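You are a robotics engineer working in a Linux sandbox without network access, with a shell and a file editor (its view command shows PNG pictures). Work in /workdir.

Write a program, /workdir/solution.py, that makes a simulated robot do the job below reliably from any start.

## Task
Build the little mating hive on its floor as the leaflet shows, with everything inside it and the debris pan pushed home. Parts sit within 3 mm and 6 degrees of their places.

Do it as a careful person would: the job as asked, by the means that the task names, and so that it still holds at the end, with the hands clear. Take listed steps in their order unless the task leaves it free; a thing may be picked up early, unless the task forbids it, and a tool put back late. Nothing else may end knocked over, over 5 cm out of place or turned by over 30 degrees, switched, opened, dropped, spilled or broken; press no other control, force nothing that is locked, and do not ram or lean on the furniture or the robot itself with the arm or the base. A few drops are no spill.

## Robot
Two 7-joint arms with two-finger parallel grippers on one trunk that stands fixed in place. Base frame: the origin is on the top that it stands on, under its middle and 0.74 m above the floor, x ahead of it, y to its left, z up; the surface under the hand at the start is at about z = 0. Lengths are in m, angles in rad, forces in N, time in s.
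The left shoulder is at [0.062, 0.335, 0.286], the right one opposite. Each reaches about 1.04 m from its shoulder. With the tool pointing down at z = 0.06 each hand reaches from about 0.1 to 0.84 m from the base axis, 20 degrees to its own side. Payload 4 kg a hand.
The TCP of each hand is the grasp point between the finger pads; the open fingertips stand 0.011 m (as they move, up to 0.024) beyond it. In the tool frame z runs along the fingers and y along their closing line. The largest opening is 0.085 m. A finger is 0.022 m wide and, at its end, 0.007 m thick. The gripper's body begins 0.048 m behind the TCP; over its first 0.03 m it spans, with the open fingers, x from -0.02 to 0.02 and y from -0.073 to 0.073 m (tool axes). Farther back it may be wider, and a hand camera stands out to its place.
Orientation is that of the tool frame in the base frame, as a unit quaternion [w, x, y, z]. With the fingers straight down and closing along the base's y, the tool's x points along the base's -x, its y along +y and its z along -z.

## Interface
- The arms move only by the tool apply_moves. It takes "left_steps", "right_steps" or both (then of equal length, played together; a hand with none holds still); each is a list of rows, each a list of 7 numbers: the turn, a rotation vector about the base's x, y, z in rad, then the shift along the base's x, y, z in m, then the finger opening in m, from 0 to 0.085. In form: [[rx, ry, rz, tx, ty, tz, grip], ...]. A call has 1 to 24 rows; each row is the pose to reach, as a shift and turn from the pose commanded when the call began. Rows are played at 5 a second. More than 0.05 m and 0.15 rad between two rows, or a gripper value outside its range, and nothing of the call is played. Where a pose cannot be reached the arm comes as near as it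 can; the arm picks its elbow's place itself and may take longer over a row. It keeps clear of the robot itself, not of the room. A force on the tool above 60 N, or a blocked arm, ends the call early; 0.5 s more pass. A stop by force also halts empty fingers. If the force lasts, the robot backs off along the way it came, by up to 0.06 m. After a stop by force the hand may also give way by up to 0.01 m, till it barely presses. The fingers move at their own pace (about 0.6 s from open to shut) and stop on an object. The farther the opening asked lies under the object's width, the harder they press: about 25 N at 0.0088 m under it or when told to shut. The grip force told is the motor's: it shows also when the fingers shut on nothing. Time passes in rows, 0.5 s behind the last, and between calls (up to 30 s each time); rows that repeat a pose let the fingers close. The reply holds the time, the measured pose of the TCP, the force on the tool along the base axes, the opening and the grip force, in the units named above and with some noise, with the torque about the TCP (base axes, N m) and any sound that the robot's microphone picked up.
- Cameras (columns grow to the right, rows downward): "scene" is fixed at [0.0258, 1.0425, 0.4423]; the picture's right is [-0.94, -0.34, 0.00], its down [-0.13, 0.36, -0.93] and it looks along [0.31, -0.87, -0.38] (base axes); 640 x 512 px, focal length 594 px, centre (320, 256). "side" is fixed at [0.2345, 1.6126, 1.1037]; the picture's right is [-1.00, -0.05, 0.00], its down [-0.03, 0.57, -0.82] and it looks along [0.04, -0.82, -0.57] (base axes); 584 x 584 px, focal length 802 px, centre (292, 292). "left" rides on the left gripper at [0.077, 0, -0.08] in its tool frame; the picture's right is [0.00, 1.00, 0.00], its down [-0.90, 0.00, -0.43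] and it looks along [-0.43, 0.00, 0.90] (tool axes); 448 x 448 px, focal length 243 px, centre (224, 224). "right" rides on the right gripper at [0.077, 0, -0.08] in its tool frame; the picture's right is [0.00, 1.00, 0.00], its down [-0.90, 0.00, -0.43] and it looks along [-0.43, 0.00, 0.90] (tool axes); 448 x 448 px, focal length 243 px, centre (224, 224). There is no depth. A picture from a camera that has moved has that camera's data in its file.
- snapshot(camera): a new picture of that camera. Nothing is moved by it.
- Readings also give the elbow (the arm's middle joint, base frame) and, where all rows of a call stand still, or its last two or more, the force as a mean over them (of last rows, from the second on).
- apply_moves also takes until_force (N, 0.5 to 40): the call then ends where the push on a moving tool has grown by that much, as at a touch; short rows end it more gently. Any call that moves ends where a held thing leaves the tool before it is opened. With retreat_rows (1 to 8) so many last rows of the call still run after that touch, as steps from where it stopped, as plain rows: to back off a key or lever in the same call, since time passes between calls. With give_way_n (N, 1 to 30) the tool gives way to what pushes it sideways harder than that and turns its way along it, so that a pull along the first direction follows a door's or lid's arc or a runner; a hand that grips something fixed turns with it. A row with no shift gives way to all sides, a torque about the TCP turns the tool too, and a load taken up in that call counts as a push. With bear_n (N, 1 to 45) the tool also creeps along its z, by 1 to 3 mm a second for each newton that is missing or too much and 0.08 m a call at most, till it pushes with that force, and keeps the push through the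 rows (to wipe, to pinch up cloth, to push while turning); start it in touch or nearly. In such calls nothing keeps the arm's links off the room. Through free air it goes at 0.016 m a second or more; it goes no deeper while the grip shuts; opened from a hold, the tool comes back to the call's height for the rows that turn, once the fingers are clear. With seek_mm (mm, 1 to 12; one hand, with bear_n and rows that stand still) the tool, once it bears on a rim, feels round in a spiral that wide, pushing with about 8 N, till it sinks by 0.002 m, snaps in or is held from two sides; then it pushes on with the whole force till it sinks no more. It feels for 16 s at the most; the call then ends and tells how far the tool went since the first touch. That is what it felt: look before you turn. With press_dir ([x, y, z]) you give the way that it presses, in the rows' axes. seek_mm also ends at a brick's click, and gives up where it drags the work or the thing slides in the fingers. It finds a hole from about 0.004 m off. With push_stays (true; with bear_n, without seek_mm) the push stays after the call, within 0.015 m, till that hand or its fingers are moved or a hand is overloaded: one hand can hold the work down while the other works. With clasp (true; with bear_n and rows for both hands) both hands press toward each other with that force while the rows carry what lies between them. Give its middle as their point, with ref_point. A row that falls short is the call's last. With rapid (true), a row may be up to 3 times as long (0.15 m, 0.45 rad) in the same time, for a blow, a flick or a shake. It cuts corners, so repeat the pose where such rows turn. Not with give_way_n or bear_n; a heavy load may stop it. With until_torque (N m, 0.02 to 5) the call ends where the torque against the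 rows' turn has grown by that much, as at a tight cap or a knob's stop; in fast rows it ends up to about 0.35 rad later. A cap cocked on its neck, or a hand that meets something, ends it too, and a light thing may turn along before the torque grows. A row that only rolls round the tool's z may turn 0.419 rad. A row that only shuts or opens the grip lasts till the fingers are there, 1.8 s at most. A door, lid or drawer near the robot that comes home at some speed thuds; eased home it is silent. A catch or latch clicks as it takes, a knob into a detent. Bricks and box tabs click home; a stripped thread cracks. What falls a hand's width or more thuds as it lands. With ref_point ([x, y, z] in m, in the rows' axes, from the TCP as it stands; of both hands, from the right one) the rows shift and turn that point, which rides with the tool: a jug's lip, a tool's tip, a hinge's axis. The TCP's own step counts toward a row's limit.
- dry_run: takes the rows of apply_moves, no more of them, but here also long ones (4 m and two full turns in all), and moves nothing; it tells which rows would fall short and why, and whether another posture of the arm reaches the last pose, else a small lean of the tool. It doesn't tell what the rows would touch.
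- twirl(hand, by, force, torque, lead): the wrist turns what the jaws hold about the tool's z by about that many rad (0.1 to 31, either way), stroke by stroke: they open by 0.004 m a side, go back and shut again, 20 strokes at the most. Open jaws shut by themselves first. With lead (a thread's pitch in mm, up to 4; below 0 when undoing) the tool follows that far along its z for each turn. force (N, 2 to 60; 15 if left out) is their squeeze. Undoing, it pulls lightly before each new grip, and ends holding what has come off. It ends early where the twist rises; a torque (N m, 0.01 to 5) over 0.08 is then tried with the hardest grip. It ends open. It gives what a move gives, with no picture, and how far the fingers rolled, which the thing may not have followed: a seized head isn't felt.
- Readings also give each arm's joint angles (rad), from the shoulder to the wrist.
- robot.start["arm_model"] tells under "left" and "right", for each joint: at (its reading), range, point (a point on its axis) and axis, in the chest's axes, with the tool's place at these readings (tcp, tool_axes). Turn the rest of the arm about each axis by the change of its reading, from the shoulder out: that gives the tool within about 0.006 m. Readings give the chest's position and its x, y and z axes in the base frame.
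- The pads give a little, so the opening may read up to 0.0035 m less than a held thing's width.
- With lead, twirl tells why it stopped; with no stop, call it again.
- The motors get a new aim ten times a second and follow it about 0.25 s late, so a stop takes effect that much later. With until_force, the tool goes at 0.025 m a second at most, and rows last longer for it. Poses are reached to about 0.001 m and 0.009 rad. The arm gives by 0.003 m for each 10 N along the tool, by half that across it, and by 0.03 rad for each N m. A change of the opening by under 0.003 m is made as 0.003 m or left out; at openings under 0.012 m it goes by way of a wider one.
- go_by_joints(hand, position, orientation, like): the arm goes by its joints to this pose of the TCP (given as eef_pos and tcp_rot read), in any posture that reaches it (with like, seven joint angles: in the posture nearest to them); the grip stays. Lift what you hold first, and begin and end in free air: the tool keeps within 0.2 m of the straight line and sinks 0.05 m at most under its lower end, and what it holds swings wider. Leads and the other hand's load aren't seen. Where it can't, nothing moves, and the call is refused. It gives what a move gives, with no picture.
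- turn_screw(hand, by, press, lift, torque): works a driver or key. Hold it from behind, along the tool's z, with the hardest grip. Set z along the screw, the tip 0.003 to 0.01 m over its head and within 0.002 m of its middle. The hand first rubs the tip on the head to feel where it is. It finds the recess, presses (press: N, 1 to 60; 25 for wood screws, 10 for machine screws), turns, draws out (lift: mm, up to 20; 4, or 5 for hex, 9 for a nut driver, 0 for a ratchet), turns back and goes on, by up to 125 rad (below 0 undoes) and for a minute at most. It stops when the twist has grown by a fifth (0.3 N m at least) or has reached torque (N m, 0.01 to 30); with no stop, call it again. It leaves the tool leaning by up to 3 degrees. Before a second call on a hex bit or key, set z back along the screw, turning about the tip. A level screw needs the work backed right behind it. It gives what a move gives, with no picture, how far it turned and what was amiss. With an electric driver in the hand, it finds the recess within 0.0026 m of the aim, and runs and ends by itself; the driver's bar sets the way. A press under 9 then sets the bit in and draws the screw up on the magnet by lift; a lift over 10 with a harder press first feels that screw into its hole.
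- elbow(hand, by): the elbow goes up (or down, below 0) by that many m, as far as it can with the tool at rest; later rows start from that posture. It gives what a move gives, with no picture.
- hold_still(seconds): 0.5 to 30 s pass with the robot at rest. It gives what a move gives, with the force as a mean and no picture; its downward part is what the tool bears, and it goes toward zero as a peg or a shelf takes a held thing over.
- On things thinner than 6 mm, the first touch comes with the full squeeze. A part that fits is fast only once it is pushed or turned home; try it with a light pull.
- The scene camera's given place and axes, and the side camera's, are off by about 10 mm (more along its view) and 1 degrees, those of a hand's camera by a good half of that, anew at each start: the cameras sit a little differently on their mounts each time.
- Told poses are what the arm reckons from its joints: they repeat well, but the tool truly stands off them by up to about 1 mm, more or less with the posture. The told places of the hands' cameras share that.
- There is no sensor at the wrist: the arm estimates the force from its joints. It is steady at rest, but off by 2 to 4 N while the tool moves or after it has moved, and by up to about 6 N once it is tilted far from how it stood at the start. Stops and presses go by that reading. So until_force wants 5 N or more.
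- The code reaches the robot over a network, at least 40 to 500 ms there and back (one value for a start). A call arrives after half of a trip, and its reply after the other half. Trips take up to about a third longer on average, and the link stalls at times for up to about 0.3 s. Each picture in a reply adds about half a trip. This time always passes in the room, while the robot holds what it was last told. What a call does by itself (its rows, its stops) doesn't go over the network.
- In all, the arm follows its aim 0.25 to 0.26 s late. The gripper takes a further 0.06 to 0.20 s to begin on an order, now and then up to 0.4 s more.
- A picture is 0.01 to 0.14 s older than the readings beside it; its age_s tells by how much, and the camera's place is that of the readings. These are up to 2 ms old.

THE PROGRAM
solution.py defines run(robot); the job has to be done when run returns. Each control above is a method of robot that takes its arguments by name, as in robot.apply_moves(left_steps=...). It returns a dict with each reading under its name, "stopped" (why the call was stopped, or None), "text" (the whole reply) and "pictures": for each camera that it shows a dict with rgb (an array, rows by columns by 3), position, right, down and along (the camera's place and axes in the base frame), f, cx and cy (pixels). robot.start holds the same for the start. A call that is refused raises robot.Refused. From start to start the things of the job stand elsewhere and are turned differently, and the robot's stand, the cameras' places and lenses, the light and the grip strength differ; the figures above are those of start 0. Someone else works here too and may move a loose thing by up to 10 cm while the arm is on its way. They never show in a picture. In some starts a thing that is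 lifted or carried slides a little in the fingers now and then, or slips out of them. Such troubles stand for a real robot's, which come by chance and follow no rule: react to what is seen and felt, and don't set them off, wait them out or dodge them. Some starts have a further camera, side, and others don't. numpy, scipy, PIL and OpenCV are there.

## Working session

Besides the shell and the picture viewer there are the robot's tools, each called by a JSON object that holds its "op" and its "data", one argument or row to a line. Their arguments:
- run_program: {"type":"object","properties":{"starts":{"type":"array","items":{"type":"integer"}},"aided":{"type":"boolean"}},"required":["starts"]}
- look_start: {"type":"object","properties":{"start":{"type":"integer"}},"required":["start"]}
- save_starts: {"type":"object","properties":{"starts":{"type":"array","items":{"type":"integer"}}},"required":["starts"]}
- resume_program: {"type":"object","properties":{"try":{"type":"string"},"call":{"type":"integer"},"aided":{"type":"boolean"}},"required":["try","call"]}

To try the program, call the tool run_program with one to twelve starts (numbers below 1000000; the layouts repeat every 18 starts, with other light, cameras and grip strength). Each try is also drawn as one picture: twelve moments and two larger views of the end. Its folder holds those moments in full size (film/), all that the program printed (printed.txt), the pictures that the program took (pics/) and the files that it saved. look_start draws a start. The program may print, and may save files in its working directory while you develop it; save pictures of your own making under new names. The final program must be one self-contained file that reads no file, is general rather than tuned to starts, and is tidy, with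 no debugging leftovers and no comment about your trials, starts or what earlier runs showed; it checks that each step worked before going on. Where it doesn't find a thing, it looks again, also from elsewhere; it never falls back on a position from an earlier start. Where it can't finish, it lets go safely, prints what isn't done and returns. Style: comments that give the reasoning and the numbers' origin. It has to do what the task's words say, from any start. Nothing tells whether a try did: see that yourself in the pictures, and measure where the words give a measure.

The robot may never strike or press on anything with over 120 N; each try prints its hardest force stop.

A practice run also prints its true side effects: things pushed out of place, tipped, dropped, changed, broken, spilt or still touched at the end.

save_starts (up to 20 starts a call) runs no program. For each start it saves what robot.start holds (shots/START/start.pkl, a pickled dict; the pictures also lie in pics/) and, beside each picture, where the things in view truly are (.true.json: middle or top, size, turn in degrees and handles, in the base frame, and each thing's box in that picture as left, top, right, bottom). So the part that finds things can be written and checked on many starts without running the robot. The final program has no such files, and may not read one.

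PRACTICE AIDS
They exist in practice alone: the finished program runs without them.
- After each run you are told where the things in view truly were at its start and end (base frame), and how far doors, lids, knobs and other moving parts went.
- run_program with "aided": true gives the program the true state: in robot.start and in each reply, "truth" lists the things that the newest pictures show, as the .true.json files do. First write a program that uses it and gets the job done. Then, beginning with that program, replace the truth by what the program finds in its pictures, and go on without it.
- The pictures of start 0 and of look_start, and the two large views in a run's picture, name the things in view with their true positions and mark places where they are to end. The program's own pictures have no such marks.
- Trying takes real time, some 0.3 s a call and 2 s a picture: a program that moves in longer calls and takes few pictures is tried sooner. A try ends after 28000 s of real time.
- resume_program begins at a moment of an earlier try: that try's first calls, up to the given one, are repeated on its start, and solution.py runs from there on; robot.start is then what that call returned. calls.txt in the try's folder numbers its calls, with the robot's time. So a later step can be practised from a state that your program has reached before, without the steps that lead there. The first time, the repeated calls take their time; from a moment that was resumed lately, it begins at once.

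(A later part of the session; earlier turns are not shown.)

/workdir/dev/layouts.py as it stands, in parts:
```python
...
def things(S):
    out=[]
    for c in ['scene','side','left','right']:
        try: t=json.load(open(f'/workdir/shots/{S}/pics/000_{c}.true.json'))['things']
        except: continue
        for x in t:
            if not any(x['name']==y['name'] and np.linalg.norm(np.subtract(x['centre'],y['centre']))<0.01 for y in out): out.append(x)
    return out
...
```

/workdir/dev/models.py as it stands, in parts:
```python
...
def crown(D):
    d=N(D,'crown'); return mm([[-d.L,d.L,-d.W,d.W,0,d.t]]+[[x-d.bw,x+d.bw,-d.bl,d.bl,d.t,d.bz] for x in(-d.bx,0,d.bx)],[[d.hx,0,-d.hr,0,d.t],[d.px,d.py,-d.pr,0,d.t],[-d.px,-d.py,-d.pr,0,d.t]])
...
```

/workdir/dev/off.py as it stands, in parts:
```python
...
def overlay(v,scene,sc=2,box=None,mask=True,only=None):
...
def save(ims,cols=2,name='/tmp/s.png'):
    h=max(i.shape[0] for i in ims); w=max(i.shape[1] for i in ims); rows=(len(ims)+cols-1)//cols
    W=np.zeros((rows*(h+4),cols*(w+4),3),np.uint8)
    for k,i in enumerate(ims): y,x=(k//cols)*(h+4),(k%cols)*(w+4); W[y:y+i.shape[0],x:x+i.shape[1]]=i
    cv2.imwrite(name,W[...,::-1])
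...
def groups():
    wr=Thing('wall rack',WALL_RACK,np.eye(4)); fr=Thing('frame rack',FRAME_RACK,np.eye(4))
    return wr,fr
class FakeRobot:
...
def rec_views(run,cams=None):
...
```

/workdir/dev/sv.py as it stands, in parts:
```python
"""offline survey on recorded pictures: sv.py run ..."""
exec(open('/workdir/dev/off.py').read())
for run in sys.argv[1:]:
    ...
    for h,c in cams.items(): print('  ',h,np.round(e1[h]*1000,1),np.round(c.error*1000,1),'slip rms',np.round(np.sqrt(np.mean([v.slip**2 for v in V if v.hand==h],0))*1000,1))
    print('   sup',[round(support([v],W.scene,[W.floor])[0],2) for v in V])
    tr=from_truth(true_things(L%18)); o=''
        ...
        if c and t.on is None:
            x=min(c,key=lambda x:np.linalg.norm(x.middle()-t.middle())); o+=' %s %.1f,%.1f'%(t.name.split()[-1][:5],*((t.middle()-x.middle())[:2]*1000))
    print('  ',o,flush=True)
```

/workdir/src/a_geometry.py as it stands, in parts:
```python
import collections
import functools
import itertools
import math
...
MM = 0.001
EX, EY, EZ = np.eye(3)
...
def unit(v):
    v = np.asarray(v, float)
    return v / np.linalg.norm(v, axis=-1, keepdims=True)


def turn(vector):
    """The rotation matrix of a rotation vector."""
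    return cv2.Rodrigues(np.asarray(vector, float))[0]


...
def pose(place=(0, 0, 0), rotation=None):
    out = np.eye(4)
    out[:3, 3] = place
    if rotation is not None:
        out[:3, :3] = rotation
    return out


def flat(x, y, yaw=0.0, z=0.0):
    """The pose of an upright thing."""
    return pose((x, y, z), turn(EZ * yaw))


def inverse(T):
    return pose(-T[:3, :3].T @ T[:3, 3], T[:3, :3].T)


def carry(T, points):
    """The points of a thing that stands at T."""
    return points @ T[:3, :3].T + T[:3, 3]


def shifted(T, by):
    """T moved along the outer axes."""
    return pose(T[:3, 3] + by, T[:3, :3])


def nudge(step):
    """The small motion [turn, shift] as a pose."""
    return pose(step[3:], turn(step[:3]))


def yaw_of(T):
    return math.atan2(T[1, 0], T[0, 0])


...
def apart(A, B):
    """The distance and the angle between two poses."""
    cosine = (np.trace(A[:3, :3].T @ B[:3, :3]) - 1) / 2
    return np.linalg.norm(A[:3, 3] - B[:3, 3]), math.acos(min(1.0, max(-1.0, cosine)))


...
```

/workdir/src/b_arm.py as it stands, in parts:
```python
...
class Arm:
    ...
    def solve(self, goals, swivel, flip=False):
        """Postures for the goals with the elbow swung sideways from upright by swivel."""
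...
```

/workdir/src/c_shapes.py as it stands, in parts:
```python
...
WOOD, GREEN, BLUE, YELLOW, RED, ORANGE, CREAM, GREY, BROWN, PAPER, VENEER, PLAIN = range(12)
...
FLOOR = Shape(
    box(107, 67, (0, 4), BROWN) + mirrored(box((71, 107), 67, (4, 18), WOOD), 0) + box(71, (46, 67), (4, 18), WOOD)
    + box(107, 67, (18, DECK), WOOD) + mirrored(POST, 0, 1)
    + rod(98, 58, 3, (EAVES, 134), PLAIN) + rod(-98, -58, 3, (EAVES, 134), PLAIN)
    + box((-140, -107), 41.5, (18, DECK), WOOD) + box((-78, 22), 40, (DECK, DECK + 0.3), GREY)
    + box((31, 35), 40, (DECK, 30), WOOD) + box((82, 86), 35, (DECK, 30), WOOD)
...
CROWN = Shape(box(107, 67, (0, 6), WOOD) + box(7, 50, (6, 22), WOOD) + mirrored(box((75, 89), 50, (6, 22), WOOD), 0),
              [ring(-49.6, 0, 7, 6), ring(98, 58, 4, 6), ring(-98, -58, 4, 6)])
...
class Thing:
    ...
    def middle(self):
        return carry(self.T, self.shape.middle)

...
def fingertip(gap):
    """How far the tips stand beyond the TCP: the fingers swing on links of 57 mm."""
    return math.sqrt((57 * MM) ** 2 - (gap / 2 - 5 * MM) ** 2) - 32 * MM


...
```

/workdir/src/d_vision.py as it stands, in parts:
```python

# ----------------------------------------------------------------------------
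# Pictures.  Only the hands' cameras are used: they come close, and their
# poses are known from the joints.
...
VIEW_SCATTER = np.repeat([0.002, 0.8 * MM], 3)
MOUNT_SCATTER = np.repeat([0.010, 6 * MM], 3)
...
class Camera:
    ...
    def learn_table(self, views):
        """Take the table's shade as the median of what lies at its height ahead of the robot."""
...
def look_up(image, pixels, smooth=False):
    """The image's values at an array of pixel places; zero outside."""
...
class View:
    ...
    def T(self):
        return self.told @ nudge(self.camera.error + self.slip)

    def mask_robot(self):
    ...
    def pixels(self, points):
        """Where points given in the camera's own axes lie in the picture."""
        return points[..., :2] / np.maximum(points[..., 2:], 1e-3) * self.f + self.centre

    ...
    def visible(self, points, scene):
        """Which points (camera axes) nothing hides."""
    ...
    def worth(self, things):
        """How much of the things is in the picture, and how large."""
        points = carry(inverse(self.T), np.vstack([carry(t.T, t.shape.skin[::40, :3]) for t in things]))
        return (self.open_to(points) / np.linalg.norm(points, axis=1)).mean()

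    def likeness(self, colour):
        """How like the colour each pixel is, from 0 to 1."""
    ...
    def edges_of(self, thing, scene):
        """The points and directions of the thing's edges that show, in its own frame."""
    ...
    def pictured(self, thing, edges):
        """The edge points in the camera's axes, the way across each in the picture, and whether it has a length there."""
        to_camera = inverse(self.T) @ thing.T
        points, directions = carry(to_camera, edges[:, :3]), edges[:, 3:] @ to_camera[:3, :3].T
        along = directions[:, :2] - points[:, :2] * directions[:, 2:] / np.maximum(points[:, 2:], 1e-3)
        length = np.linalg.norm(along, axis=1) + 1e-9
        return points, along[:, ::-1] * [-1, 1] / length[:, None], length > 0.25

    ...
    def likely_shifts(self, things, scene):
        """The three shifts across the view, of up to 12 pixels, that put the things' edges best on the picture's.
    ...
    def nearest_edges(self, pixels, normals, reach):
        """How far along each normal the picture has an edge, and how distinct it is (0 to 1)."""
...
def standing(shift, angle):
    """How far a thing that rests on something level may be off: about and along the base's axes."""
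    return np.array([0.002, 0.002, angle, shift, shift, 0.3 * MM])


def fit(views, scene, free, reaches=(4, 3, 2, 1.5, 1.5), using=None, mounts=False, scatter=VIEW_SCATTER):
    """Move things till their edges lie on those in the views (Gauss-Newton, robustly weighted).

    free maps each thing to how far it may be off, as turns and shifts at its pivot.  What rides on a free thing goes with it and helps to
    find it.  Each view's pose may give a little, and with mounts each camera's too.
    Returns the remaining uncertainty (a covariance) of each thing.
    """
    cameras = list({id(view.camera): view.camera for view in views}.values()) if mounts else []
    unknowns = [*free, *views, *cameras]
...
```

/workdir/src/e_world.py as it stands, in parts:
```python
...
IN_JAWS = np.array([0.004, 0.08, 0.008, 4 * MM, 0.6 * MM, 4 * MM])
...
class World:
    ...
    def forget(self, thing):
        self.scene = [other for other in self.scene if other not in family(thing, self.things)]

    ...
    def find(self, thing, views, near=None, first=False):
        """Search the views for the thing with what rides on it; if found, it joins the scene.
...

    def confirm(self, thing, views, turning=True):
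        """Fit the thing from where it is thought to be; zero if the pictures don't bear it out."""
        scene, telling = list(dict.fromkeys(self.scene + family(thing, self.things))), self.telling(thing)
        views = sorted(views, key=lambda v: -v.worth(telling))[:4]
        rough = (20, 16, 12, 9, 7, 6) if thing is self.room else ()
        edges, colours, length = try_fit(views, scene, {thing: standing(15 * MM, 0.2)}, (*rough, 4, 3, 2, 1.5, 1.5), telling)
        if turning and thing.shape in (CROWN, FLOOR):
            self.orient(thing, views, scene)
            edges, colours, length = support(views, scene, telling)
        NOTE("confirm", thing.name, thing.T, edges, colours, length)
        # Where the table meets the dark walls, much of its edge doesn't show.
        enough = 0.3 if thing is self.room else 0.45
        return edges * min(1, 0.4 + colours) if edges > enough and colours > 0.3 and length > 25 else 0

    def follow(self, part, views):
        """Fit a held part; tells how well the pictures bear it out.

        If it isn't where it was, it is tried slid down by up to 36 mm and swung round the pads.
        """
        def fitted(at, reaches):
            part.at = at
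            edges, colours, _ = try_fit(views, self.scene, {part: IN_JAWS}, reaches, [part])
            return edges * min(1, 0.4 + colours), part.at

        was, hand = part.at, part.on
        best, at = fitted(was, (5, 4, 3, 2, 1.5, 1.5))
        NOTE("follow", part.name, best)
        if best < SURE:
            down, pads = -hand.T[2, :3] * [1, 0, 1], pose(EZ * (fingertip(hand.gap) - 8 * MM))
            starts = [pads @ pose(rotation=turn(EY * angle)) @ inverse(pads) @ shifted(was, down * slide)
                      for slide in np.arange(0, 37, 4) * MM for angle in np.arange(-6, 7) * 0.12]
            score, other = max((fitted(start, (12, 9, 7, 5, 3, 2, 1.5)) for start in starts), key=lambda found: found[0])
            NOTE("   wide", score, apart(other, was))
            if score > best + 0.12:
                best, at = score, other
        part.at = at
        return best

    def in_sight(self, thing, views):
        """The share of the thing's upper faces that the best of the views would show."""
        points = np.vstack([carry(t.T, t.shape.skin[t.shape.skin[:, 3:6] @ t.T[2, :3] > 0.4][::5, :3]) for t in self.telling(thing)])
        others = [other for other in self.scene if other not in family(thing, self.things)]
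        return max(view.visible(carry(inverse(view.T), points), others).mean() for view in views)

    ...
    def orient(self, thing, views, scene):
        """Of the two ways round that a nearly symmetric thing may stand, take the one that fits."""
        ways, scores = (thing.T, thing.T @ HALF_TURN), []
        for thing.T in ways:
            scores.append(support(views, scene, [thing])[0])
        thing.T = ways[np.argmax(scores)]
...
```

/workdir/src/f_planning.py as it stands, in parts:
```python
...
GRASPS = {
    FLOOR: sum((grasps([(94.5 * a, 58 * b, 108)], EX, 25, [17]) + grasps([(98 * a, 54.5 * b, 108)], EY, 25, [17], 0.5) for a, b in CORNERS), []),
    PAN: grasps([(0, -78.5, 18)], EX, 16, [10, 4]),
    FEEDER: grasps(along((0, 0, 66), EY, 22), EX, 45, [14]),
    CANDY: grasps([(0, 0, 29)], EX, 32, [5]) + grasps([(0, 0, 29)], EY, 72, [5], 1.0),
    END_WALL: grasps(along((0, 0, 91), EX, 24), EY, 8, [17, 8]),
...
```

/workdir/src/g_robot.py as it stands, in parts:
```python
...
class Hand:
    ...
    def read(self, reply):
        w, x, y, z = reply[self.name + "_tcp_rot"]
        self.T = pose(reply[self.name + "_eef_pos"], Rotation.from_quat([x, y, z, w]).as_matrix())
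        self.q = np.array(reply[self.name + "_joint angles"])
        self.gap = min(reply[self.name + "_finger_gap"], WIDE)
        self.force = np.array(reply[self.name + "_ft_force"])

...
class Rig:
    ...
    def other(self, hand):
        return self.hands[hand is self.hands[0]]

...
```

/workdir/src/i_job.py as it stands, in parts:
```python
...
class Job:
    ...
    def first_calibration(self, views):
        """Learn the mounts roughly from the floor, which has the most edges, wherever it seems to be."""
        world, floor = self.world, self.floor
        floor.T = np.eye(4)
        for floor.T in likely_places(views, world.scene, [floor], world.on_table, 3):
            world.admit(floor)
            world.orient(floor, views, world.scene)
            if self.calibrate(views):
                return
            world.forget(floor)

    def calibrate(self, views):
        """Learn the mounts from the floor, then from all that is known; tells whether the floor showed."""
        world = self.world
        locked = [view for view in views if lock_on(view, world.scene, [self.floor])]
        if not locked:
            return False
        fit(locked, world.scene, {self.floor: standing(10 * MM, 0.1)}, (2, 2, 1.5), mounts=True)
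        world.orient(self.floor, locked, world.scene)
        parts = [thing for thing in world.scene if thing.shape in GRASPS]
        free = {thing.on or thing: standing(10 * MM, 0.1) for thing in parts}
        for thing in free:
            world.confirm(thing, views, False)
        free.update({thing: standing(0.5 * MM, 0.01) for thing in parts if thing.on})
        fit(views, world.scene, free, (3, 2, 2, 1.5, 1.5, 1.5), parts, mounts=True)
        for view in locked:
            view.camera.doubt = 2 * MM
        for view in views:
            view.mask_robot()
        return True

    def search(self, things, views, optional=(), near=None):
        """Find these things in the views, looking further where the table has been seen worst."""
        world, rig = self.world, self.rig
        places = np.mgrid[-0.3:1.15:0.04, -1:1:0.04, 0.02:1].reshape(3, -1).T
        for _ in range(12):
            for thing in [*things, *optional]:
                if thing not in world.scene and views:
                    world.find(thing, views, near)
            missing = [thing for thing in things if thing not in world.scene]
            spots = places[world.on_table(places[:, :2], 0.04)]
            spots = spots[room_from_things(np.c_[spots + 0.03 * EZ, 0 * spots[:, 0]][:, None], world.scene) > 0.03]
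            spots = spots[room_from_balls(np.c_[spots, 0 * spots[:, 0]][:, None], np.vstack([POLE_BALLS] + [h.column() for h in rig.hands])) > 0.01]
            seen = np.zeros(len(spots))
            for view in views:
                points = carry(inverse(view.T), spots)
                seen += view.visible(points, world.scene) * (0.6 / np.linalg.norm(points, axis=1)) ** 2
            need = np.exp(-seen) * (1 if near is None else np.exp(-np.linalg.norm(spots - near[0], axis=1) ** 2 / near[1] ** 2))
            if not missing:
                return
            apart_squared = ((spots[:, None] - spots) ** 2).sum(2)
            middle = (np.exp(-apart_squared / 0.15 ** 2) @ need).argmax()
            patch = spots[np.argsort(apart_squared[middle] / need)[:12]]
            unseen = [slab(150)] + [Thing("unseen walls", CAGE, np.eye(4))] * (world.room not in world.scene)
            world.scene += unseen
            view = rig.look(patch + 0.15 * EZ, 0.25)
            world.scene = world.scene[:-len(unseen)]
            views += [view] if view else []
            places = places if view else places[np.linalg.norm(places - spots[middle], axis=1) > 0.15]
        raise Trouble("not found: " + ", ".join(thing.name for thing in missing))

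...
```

```bash
cd /workdir && grep "is crown" runs/017_*/notes.txt; python3 - <<'E'
exec(open('/workdir/dev/off.py').read())
for L in 17,0,1: print([t for t in true_things(L) if 'crown' in t['name']])
run='017_start17'
def NOTE(*a):
    if a[0]=='confirm': print(a[1],a[2][:2,3]*1000,np.degrees(yaw_of(a[2])),a[3:])
job=Job(FakeRobot(pickle.load(open(f'/workdir/shots/17/start.pkl','rb')))); W=job.world; cams={h.name:h.camera for h in job.rig.hands}
V,_=rec_views(run,cams); V=V[:12]
for h,c in cams.items(): c.learn_table([v for v in V[:8] if v.hand==h])
W.find(W.room,V[:8]); job.first_calibration(V[:8]); W.find(W.wall_rack,V[:8]); W.find(W.crown,V[:8])
vs=sorted(V[:8],key=lambda v:-v.worth([W.crown]))[:4]
ims=[]
for v in vs:
    p=v.pixels(carry(inverse(v.T),W.crown.middle())).astype(int).clip(70,378)
    ims.append(overlay(v,W.scene,3,box=(p[0]-70,p[1]-70,p[0]+70,p[1]+70),only=[W.crown]))
save(ims,4)
E
```

```text
runs/017_start0/notes.txt:[42] is crown board <519.4 365.3 1.5 yaw -77.84 tilt 0.15>
runs/017_start1/notes.txt:[43] is crown board <416.3 635.7 -0.2 yaw 84.92 tilt 0.18>
runs/017_start17/notes.txt:[42] is crown board <490.4 380.6 -0.4 yaw 90.97 tilt 0.25>
[{'name': 'crown board', 'centre': [0.491, 0.392, 0.011], 'size': [0.214, 0.134, 0.022], 'yaw': 91.0, 'tilt': 0, 'foot_top_z': [0.0, 0.022], 'box': [206, 341, 371, 478]}]
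[{'name': 'crown board', 'centre': [0.516, 0.369, 0.011], 'size': [0.214, 0.134, 0.022], 'yaw': -78.0, 'tilt': 0, 'foot_top_z': [0.0, 0.022], 'box': [101, 290, 234, 367]}]
[{'name': 'crown board', 'centre': [0.417, 0.634, 0.011], 'size': [0.214, 0.134, 0.022], 'yaw': 85.0, 'tilt': 0, 'foot_top_z': [0.0, 0.022], 'box': [173, 315, 260, 345]}]
room [584.6403  -2.7258] -0.609861223763523 (np.float64(0.6468142423517025), np.float64(0.7984383403056116), np.int64(2080))
room [120.1445 -16.6126] 179.4742566904428 (np.float64(0.15670853723603326), np.float64(0.33563999384937404), np.int64(1616))
room [798.5102 370.3916] 0.5510360701536652 (np.float64(0.16835593529141152), np.float64(0.6963584908164976), np.int64(1494))
room [114.3695  66.5178] 179.3257043573807 (np.float64(0.23440185942250458), np.float64(0.31006775242531476), np.int64(1406))
floor [257.8814  55.0545] 71.88646034697946 (np.float64(0.7547531234919074), np.float64(0.880469919782029), np.int64(20770))
wall rack [253.4816 292.6038] -89.19642711231258 (np.float64(0.7832567765788992), np.float64(0.5194331800818569), np.int64(8816))
crown board [491.3249 381.9216] 90.82953761503653 (np.float64(0.4723110786726502), np.float64(0.7936641085419202), np.int64(6196))
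crown board [492.0715 297.0577] -89.71844211180269 (np.float64(0.41147490874727544), np.float64(0.4744262837738935), np.int64(7222))
crown board [490.1671 460.902 ] -89.04922745246368 (np.float64(0.4008411072047581), np.float64(0.6576136765382665), np.int64(3704))
```

View /tmp/s.png

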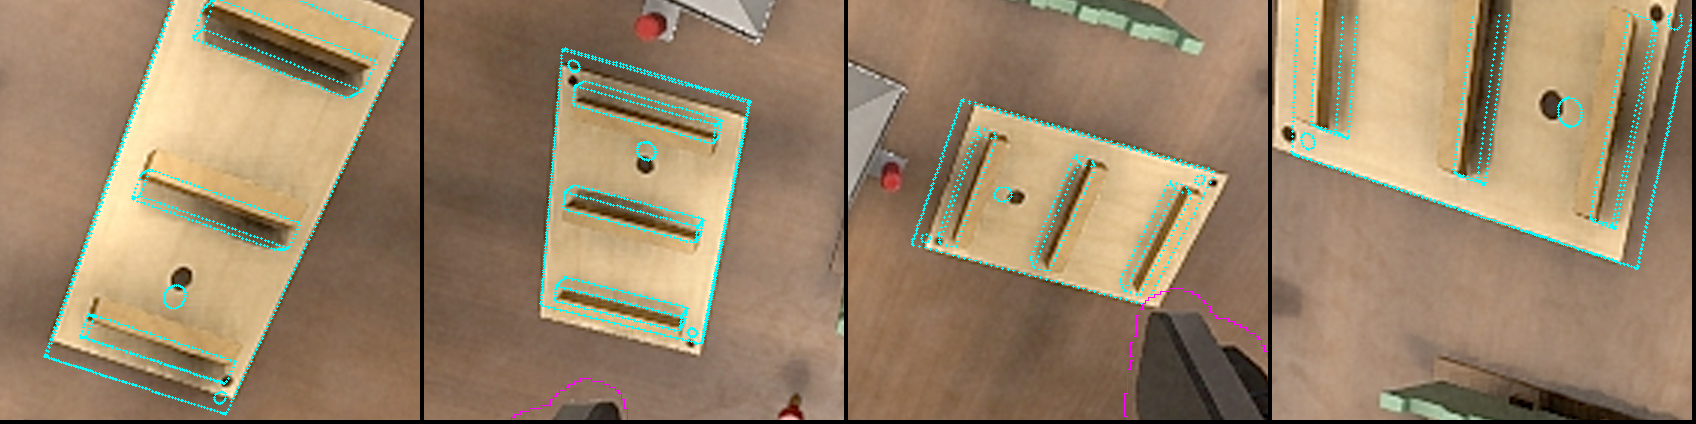

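```bash
cd /workdir && sed -n '/^def standing/,/^# Searching/p' src/d_vision.py > /tmp/old_fit.txt; python3 - <<'E'
p='src/d_vision.py'; s=open(p).read()
a=s.index("def fit(views"); b=s.index("# ----------------------------------------------------------------------------\n# Searching.")
new='''def level(T):
    """The pose set upright on the table."""
    return flat(*T[:2, 3], yaw_of(T))


def fit(views, scene, free, using, reaches=(4, 3, 2, 1.5, 1.5), mounts=False, scatter=VIEW_SCATTER, locks=None):
    """Move things till the edges of those in `using` lie on edges in the views (Gauss-Newton, robustly weighted).

    free maps each thing to how far it may be off, as turns and shifts at its pivot; what
    rides on a free thing goes with it.  Each view's pose may give by the scatter, and with
    mounts each camera's too.  Edges are sought within each of the reaches (pixels) in turn.
    With locks, a view's pose for each (view, thing), they are first sought as seen from there.
    """
    cameras = list(dict.fromkeys(view.camera for view in views)) if mounts else []
    place = {unknown: 6 * i + np.arange(6) for i, unknown in enumerate([*free, *views, *cameras])}
    prior = np.concatenate([*free.values(), *[scatter] * len(views), *[MOUNT_SCATTER] * len(cameras)]) ** -2.0
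    state = np.concatenate([np.zeros(6 * len(free)), *[v.slip for v in views], *[c.error for c in cameras]])
    for step, reach in enumerate(reaches):
        if step % 3 == 0:
            showing = {(view, thing): view.edges_of(thing, scene) for view in views for thing in using}
        pivots = {mover: mover.pivot() for mover in free}
        H, g = np.diag(prior), -prior * state
        for (view, thing), edges in showing.items():
            locked = bool(locks) and step == 0
            if len(edges) < 4 or locked and (view, thing) not in locks:
                continue
            points, normals, usable = view.pictured(thing, edges)
            pixels = view.pixels(points)
            sought = view.pixels(carry(inverse(locks[view, thing]) @ thing.T, edges[:, :3])) if locked else pixels
            offsets, weights = view.nearest_edges(sought, normals, reach)
            # Neighbouring points err alike, so each counts as if it were good to a pixel only.
            weights = weights * usable / (1 + (offsets / (0.3 * reach)) ** 2)
            offsets += ((sought - pixels) * normals).sum(1)
            pull = np.c_[normals, -(normals * points[:, :2]).sum(1) / points[:, 2]] * view.f / points[:, 2:]
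            blocks = {eye: -np.c_[np.cross(points, pull), pull] for eye in (view, view.camera) if eye in place}
            for mover in {thing, thing.on}.intersection(free):
                pivot = inverse(view.T) @ pivots[mover]
                blocks[mover] = np.c_[np.cross(points - pivot[:3, 3], pull) @ pivot[:3, :3], pull @ pivot[:3, :3]]
            J, index = np.hstack(list(blocks.values())), np.concatenate([place[unknown] for unknown in blocks])
            H[np.ix_(index, index)] += (J.T * weights) @ J
            g[index] += (J.T * weights) @ offsets
        change = np.linalg.solve(H, g)
        state += change
        # What rides is moved first, while its carrier still stands where the pivots were taken.
        for mover in sorted(free, key=lambda m: m.on not in free):
            mover.T = pivots[mover] @ nudge(change[place[mover]]) @ inverse(pivots[mover]) @ mover.T
        for view in views:
            view.slip = state[place[view]].copy()
        for camera in cameras:
            camera.error = state[place[camera]].copy()


def family(thing, scene):
    """The thing and what rides on it."""
    return [thing] + [other for other in scene if other.on is thing]


# How well pictures bear things out: the shares of their edges and of their colours that are
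# there, a score made of both, and how many pixels of edge were in sight.  A true match has
# 0.6 to 0.85 of its edges there, one that is a few pixels off up to 0.55, a false one up to 0.4.
Support = collections.namedtuple("Support", "score edges colours length")
GOOD, FAIR = 0.68, 0.5


def support(views, scene, things):
    edge = colour = edge_count = colour_count = length = 0
    for view, thing in itertools.product(views, things):
        to_camera = inverse(view.T) @ thing.T
        # Near views show more, and count for more.
        weight = 1 / (carry(to_camera, thing.shape.middle) ** 2).sum()
        edges = view.edges_of(thing, scene)
        if len(edges):
            points, normals, usable = view.pictured(thing, edges)
            offsets, strength = view.nearest_edges(view.pixels(points), normals, 1.5)
            edge += weight * (usable * (strength > 0) * np.exp(-offsets ** 2 / 2)).sum()
            edge_count, length = edge_count + weight * usable.sum(), length + 2 * usable.sum()
        skin = thing.shape.skin[thing.shape.skin[:, 6] != PLAIN][::3]
        points = carry(to_camera, skin[:, :3])
        facing = -(unit(points) * (skin[:, 3:6] @ to_camera[:3, :3].T)).sum(1)
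        shown = facing > 0.2
        shown[shown] = view.visible(points[shown], scene)
        for kind in np.unique(skin[shown, 6]):
            these = shown & (skin[:, 6] == kind)
            colour += weight * look_up(view.likeness(int(kind)), view.pixels(points[these])) @ facing[these]
        colour_count += weight * facing[shown].sum()
    edges, colours = edge / max(edge_count, 1e-9), colour / max(colour_count, 1e-9)
    return Support(edges * min(1, 0.4 + colours), edges, colours, length)


@contextlib.contextmanager
def on_trial(views):
    """A fit that may be a wrong one mustn't leave its mark on the views."""
    slips = [view.slip for view in views]
    yield
    for view, view.slip in zip(views, slips):
        pass


def lock_on(view, scene, things):
    """The pose from which the view shows the things as they stand, or None.

    Edges lie only a few pixels apart, so a fit from one start may settle on the wrong ones.
    """
    best, best_pose = FAIR, None
    for right, down in view.likely_shifts(things, scene):
        with on_trial([view]):
            view.slip = view.slip + [down, -right, 0, 0, 0, 0]
            fit([view], scene, {}, things, (3, 2.5, 2, 2, 1.5, 1.5), scatter=MOUNT_SCATTER)
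            found = support([view], scene, things)
            NOTE('      lock', things[0].name, found, view.slip * 1000)
            if found.score > best:
                best, best_pose = found.score, view.T
        if best > GOOD:
            break
    return best_pose


def careful_fit(views, scene, free, groups, mounts=False):
    """Fit things after locking each view on to each group of them; tells the views that locked on to the first."""
    poses = {(view, i): lock_on(view, scene, group) for view in views for i, group in enumerate(groups)}
    locks = {(view, thing): T for (view, i), T in poses.items() if T is not None for thing in groups[i]}
    fit(views, scene, free, sum(groups, []), (2, 2.5, 2, 1.5, 1.5, 1.5), mounts, locks=locks)
    return [view for view in views if poses[view, 0] is not None]


'''
s=s[:a]+new+s[b:]
open(p,'w').write(s)

p='src/a_geometry.py'; s=open(p).read()
s=s.replace("import collections\n","import collections\nimport contextlib\n"); open(p,'w').write(s)

p='src/e_world.py'; s=open(p).read()
a=s.index("    def confirm(self"); b=s.index("    def in_sight(")
new='''    def confirm(self, thing, views, turning=True):
        """Fit the thing from where it is thought to be; zero if the pictures don't bear it out."""
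        scene, telling = list(dict.fromkeys(self.scene + family(thing, self.things))), self.telling(thing)
        views, free = sorted(views, key=lambda v: -v.worth(telling))[:4], {thing: standing(15 * MM, 0.2)}
        rough = (20, 16, 12, 9, 7, 6) if thing is self.room else ()
        with on_trial(views):
            fit(views, scene, free, telling, (*rough, 4, 3, 2, 1.5, 1.5))
            found, first = support(views, scene, telling), thing.T
        if 0.25 < found.score < GOOD and thing is not self.room:
            with on_trial(views):
                careful_fit(views, scene, free, [telling])
                found, thing.T = max((found, first), (support(views, scene, telling), thing.T), key=lambda option: option[0])
        if turning and thing.shape in (CROWN, FLOOR):
            self.orient(thing, views, scene)
        NOTE("confirm", thing.name, thing.T, found)
        # Where the table meets the dark walls, much of its edge doesn't show.
        enough = 0.3 if thing is self.room else 0.45
        return found.score if found.edges > enough and found.colours > 0.3 and found.length > 25 else 0

    def follow(self, part, views):
        """Look for a held part that may have slid down by up to 36 mm and swung round the pads."""
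        def fitted(at):
            part.at = at
            with on_trial(views):
                fit(views, self.scene, {part: IN_JAWS}, [part], (12, 9, 7, 5, 3, 2, 1.5))
                return support(views, self.scene, [part]).score, part.at

        was, hand, to_beat = part.at, part.on, support(views, self.scene, [part]).score + 0.12
        down, pads = -hand.T[2, :3] * [1, 0, 1], pose(EZ * (fingertip(hand.gap) - 8 * MM))
        starts = [pads @ pose(rotation=turn(EY * angle)) @ inverse(pads) @ shifted(was, down * slide)
                  for slide in np.arange(0, 37, 4) * MM for angle in np.arange(-6, 7) * 0.12]
        score, at = max(map(fitted, starts), key=lambda found: found[0])
        NOTE("   wide", score, to_beat, apart(at, was))
        part.at = at if score > to_beat else was

'''
s=s[:a]+new+s[b:]
s=s.replace("scores.append(support(views, scene, [thing])[0])","scores.append(support(views, scene, [thing]).edges)")
open(p,'w').write(s)

p='src/i_job.py'; s=open(p).read()
a=s.index("    def calibrate(self"); b=s.index("    def search(")
new='''    def calibrate(self, views):
        """Learn the mounts from the floor, then from all that is known; tells whether the floor showed."""
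        world = self.world
        locked = careful_fit(views, world.scene, {self.floor: standing(10 * MM, 0.1)}, [[self.floor]], mounts=True)
        world.orient(self.floor, locked, world.scene)
        parts = [thing for thing in world.scene if thing.shape in GRASPS]
        free = {thing.on or thing: standing(10 * MM, 0.1) for thing in parts}
        for thing in free:
            world.confirm(thing, views, False)
        free.update({thing: standing(0.5 * MM, 0.01) for thing in parts if thing.on})
        fit(views, world.scene, free, parts, (3, 2, 2, 1.5, 1.5, 1.5), mounts=True)
        for view in locked:
            view.camera.doubt = 2 * MM
        for view in views:
            view.mask_robot()
        return bool(locked)

'''
s=s[:a]+new+s[b:]
s=s.replace('''                return
            world.forget(floor)
''','''                return
            world.forget(floor)
            for view in views:
                view.camera.error, view.slip = np.zeros((2, 6))
''')
open(p,'w').write(s)
E
sed -i "s/round(support(\[v\],W.scene,\[W.floor\])\[0\],2)/round(support([v],W.scene,[W.floor]).edges,2)/; s/o+=' %s %.1f,%.1f'%(t.name.split()\[-1\]\[:5\],\*((t.middle()-x.middle())\[:2\]\*1000))/o+=' %s %.1f,%.1f (%.2f)'%(t.name.split()[-1][:5],*((t.middle()-x.middle())[:2]*1000),W.confirm(t,V,False))/" dev/sv.py
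(python3 dev/sv.py 017_start17 017_start0  > /tmp/o1 2>&1 &  python3 dev/sv.py 017_start1 012_start3 > /tmp/o2 2>&1; wait); cat /tmp/o1 /tmp/o2 | sed 's/np.float64//g'
```

```text
== 017_start17 12 cpu 6 15 11 missing []
   left [ 0.6 -2.5 -3.9  3.9  0.3 -5.8] [ 0.1 -2.2 -5.1  4.   0.3 -6.2] slip rms [0.5 0.8 0.6 0.2 0.2 0.3]
   right [-10.9 -12.   -5.6  -2.5  -3.7   1.5] [-10.1 -11.6  -6.2  -2.5  -3.4   2.7] slip rms [1.  0.5 0.5 0.4 0.2 0.3]
   sup [(0.81), (0.78), (0.76), (0.75), (0.77), (0.81), (0.69), (0.68), (0.8), (0.79), (0.76), (0.74)]
    floor -0.3,0.2 (0.78) board -0.0,1.3 (0.81) pan -0.2,-0.1 (0.78) roof -0.7,0.4 (0.68) feede -2.0,-2.3 (0.78) candy -1.3,-0.3 (0.81) block -0.7,1.5 (0.78) cell -0.6,1.2 (0.79)
== 017_start0 12 cpu 7 12 9 missing []
   left [-1.   7.8 -9.1  5.4 -6.9 -2.5] [  2.9  10.1 -13.4   5.5  -5.2  -1.5] slip rms [0.4 0.5 0.6 0.3 0.3 0.7]
   right [-18.6   2.3  -3.2  -2.2  -3.1 -13.6] [-17.8   1.8  -1.4  -2.4  -3.  -13.9] slip rms [1.4 1.  0.9 0.4 0.4 0.1]
   sup [(0.78), (0.77), (0.74), (0.75), (0.8), (0.77), (0.74), (0.74), (0.74), (0.7), (0.79), (0.76)]
    floor 0.1,-0.1 (0.74) board 0.5,1.8 (0.80) pan 0.8,1.2 (0.84) roof 1.6,1.2 (0.56) feede 1.8,-0.1 (0.84) candy 1.6,0.1 (0.79) block -0.2,3.1 (0.74) cell -0.8,2.3 (0.81)
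== 017_start1 12 cpu 8 14 10 missing []
   left [ 2.1 -3.7  3.1 -3.4 -0.2 -0.1] [ 1.8 -0.7  2.1 -4.2  0.1 -0.3] slip rms [2.1 1.8 0.7 0.6 0.8 0.5]
   right [ 7.  -2.  11.7 -2.6  0.2 -6.7] [ 7.2 -1.7  9.1 -2.4 -0.2 -6.7] slip rms [1.7 2.1 1.2 0.7 0.7 0.7]
   sup [(0.78), (0.74), (0.71), (0.75), (0.77), (0.73), (0.74), (0.76), (0.78), (0.78), (0.8), (0.82)]
    floor -1.5,0.1 (0.80) board -0.8,1.2 (0.89) pan 0.6,0.9 (0.81) roof -1.7,0.2 (0.65) feede -1.7,-0.2 (0.73) candy -2.2,0.6 (0.70) block -1.5,1.2 (0.80) cell -0.4,1.0 (0.80)
== 012_start3 12 cpu 6 15 9 missing []
   left [ -7.1  -3.2 -10.3   1.4  -3.1   6.8] [-6.2 -4.3 -8.8  1.1 -2.5  8.1] slip rms [0.9 0.9 0.9 0.6 0.4 0.5]
   right [ 2.2  0.  -1.   1.7  3.2 -5.8] [ 2.2 -0.1  0.9  1.4  3.4 -6.1] slip rms [1.  1.1 0.5 0.6 0.5 0.4]
   sup [(0.71), 0.0, (0.7), (0.7), (0.62), (0.63), (0.63), (0.6), (0.73), (0.76), (0.68), (0.75)]
    floor -0.5,0.4 (0.73) board -0.7,0.5 (0.79) pan 0.2,0.9 (0.71) roof 1.1,1.6 (0.71) feede 0.1,1.4 (0.83) candy 0.1,0.5 (0.64) block -1.4,0.9 (0.71) cell -2.2,1.5 (0.44)
```

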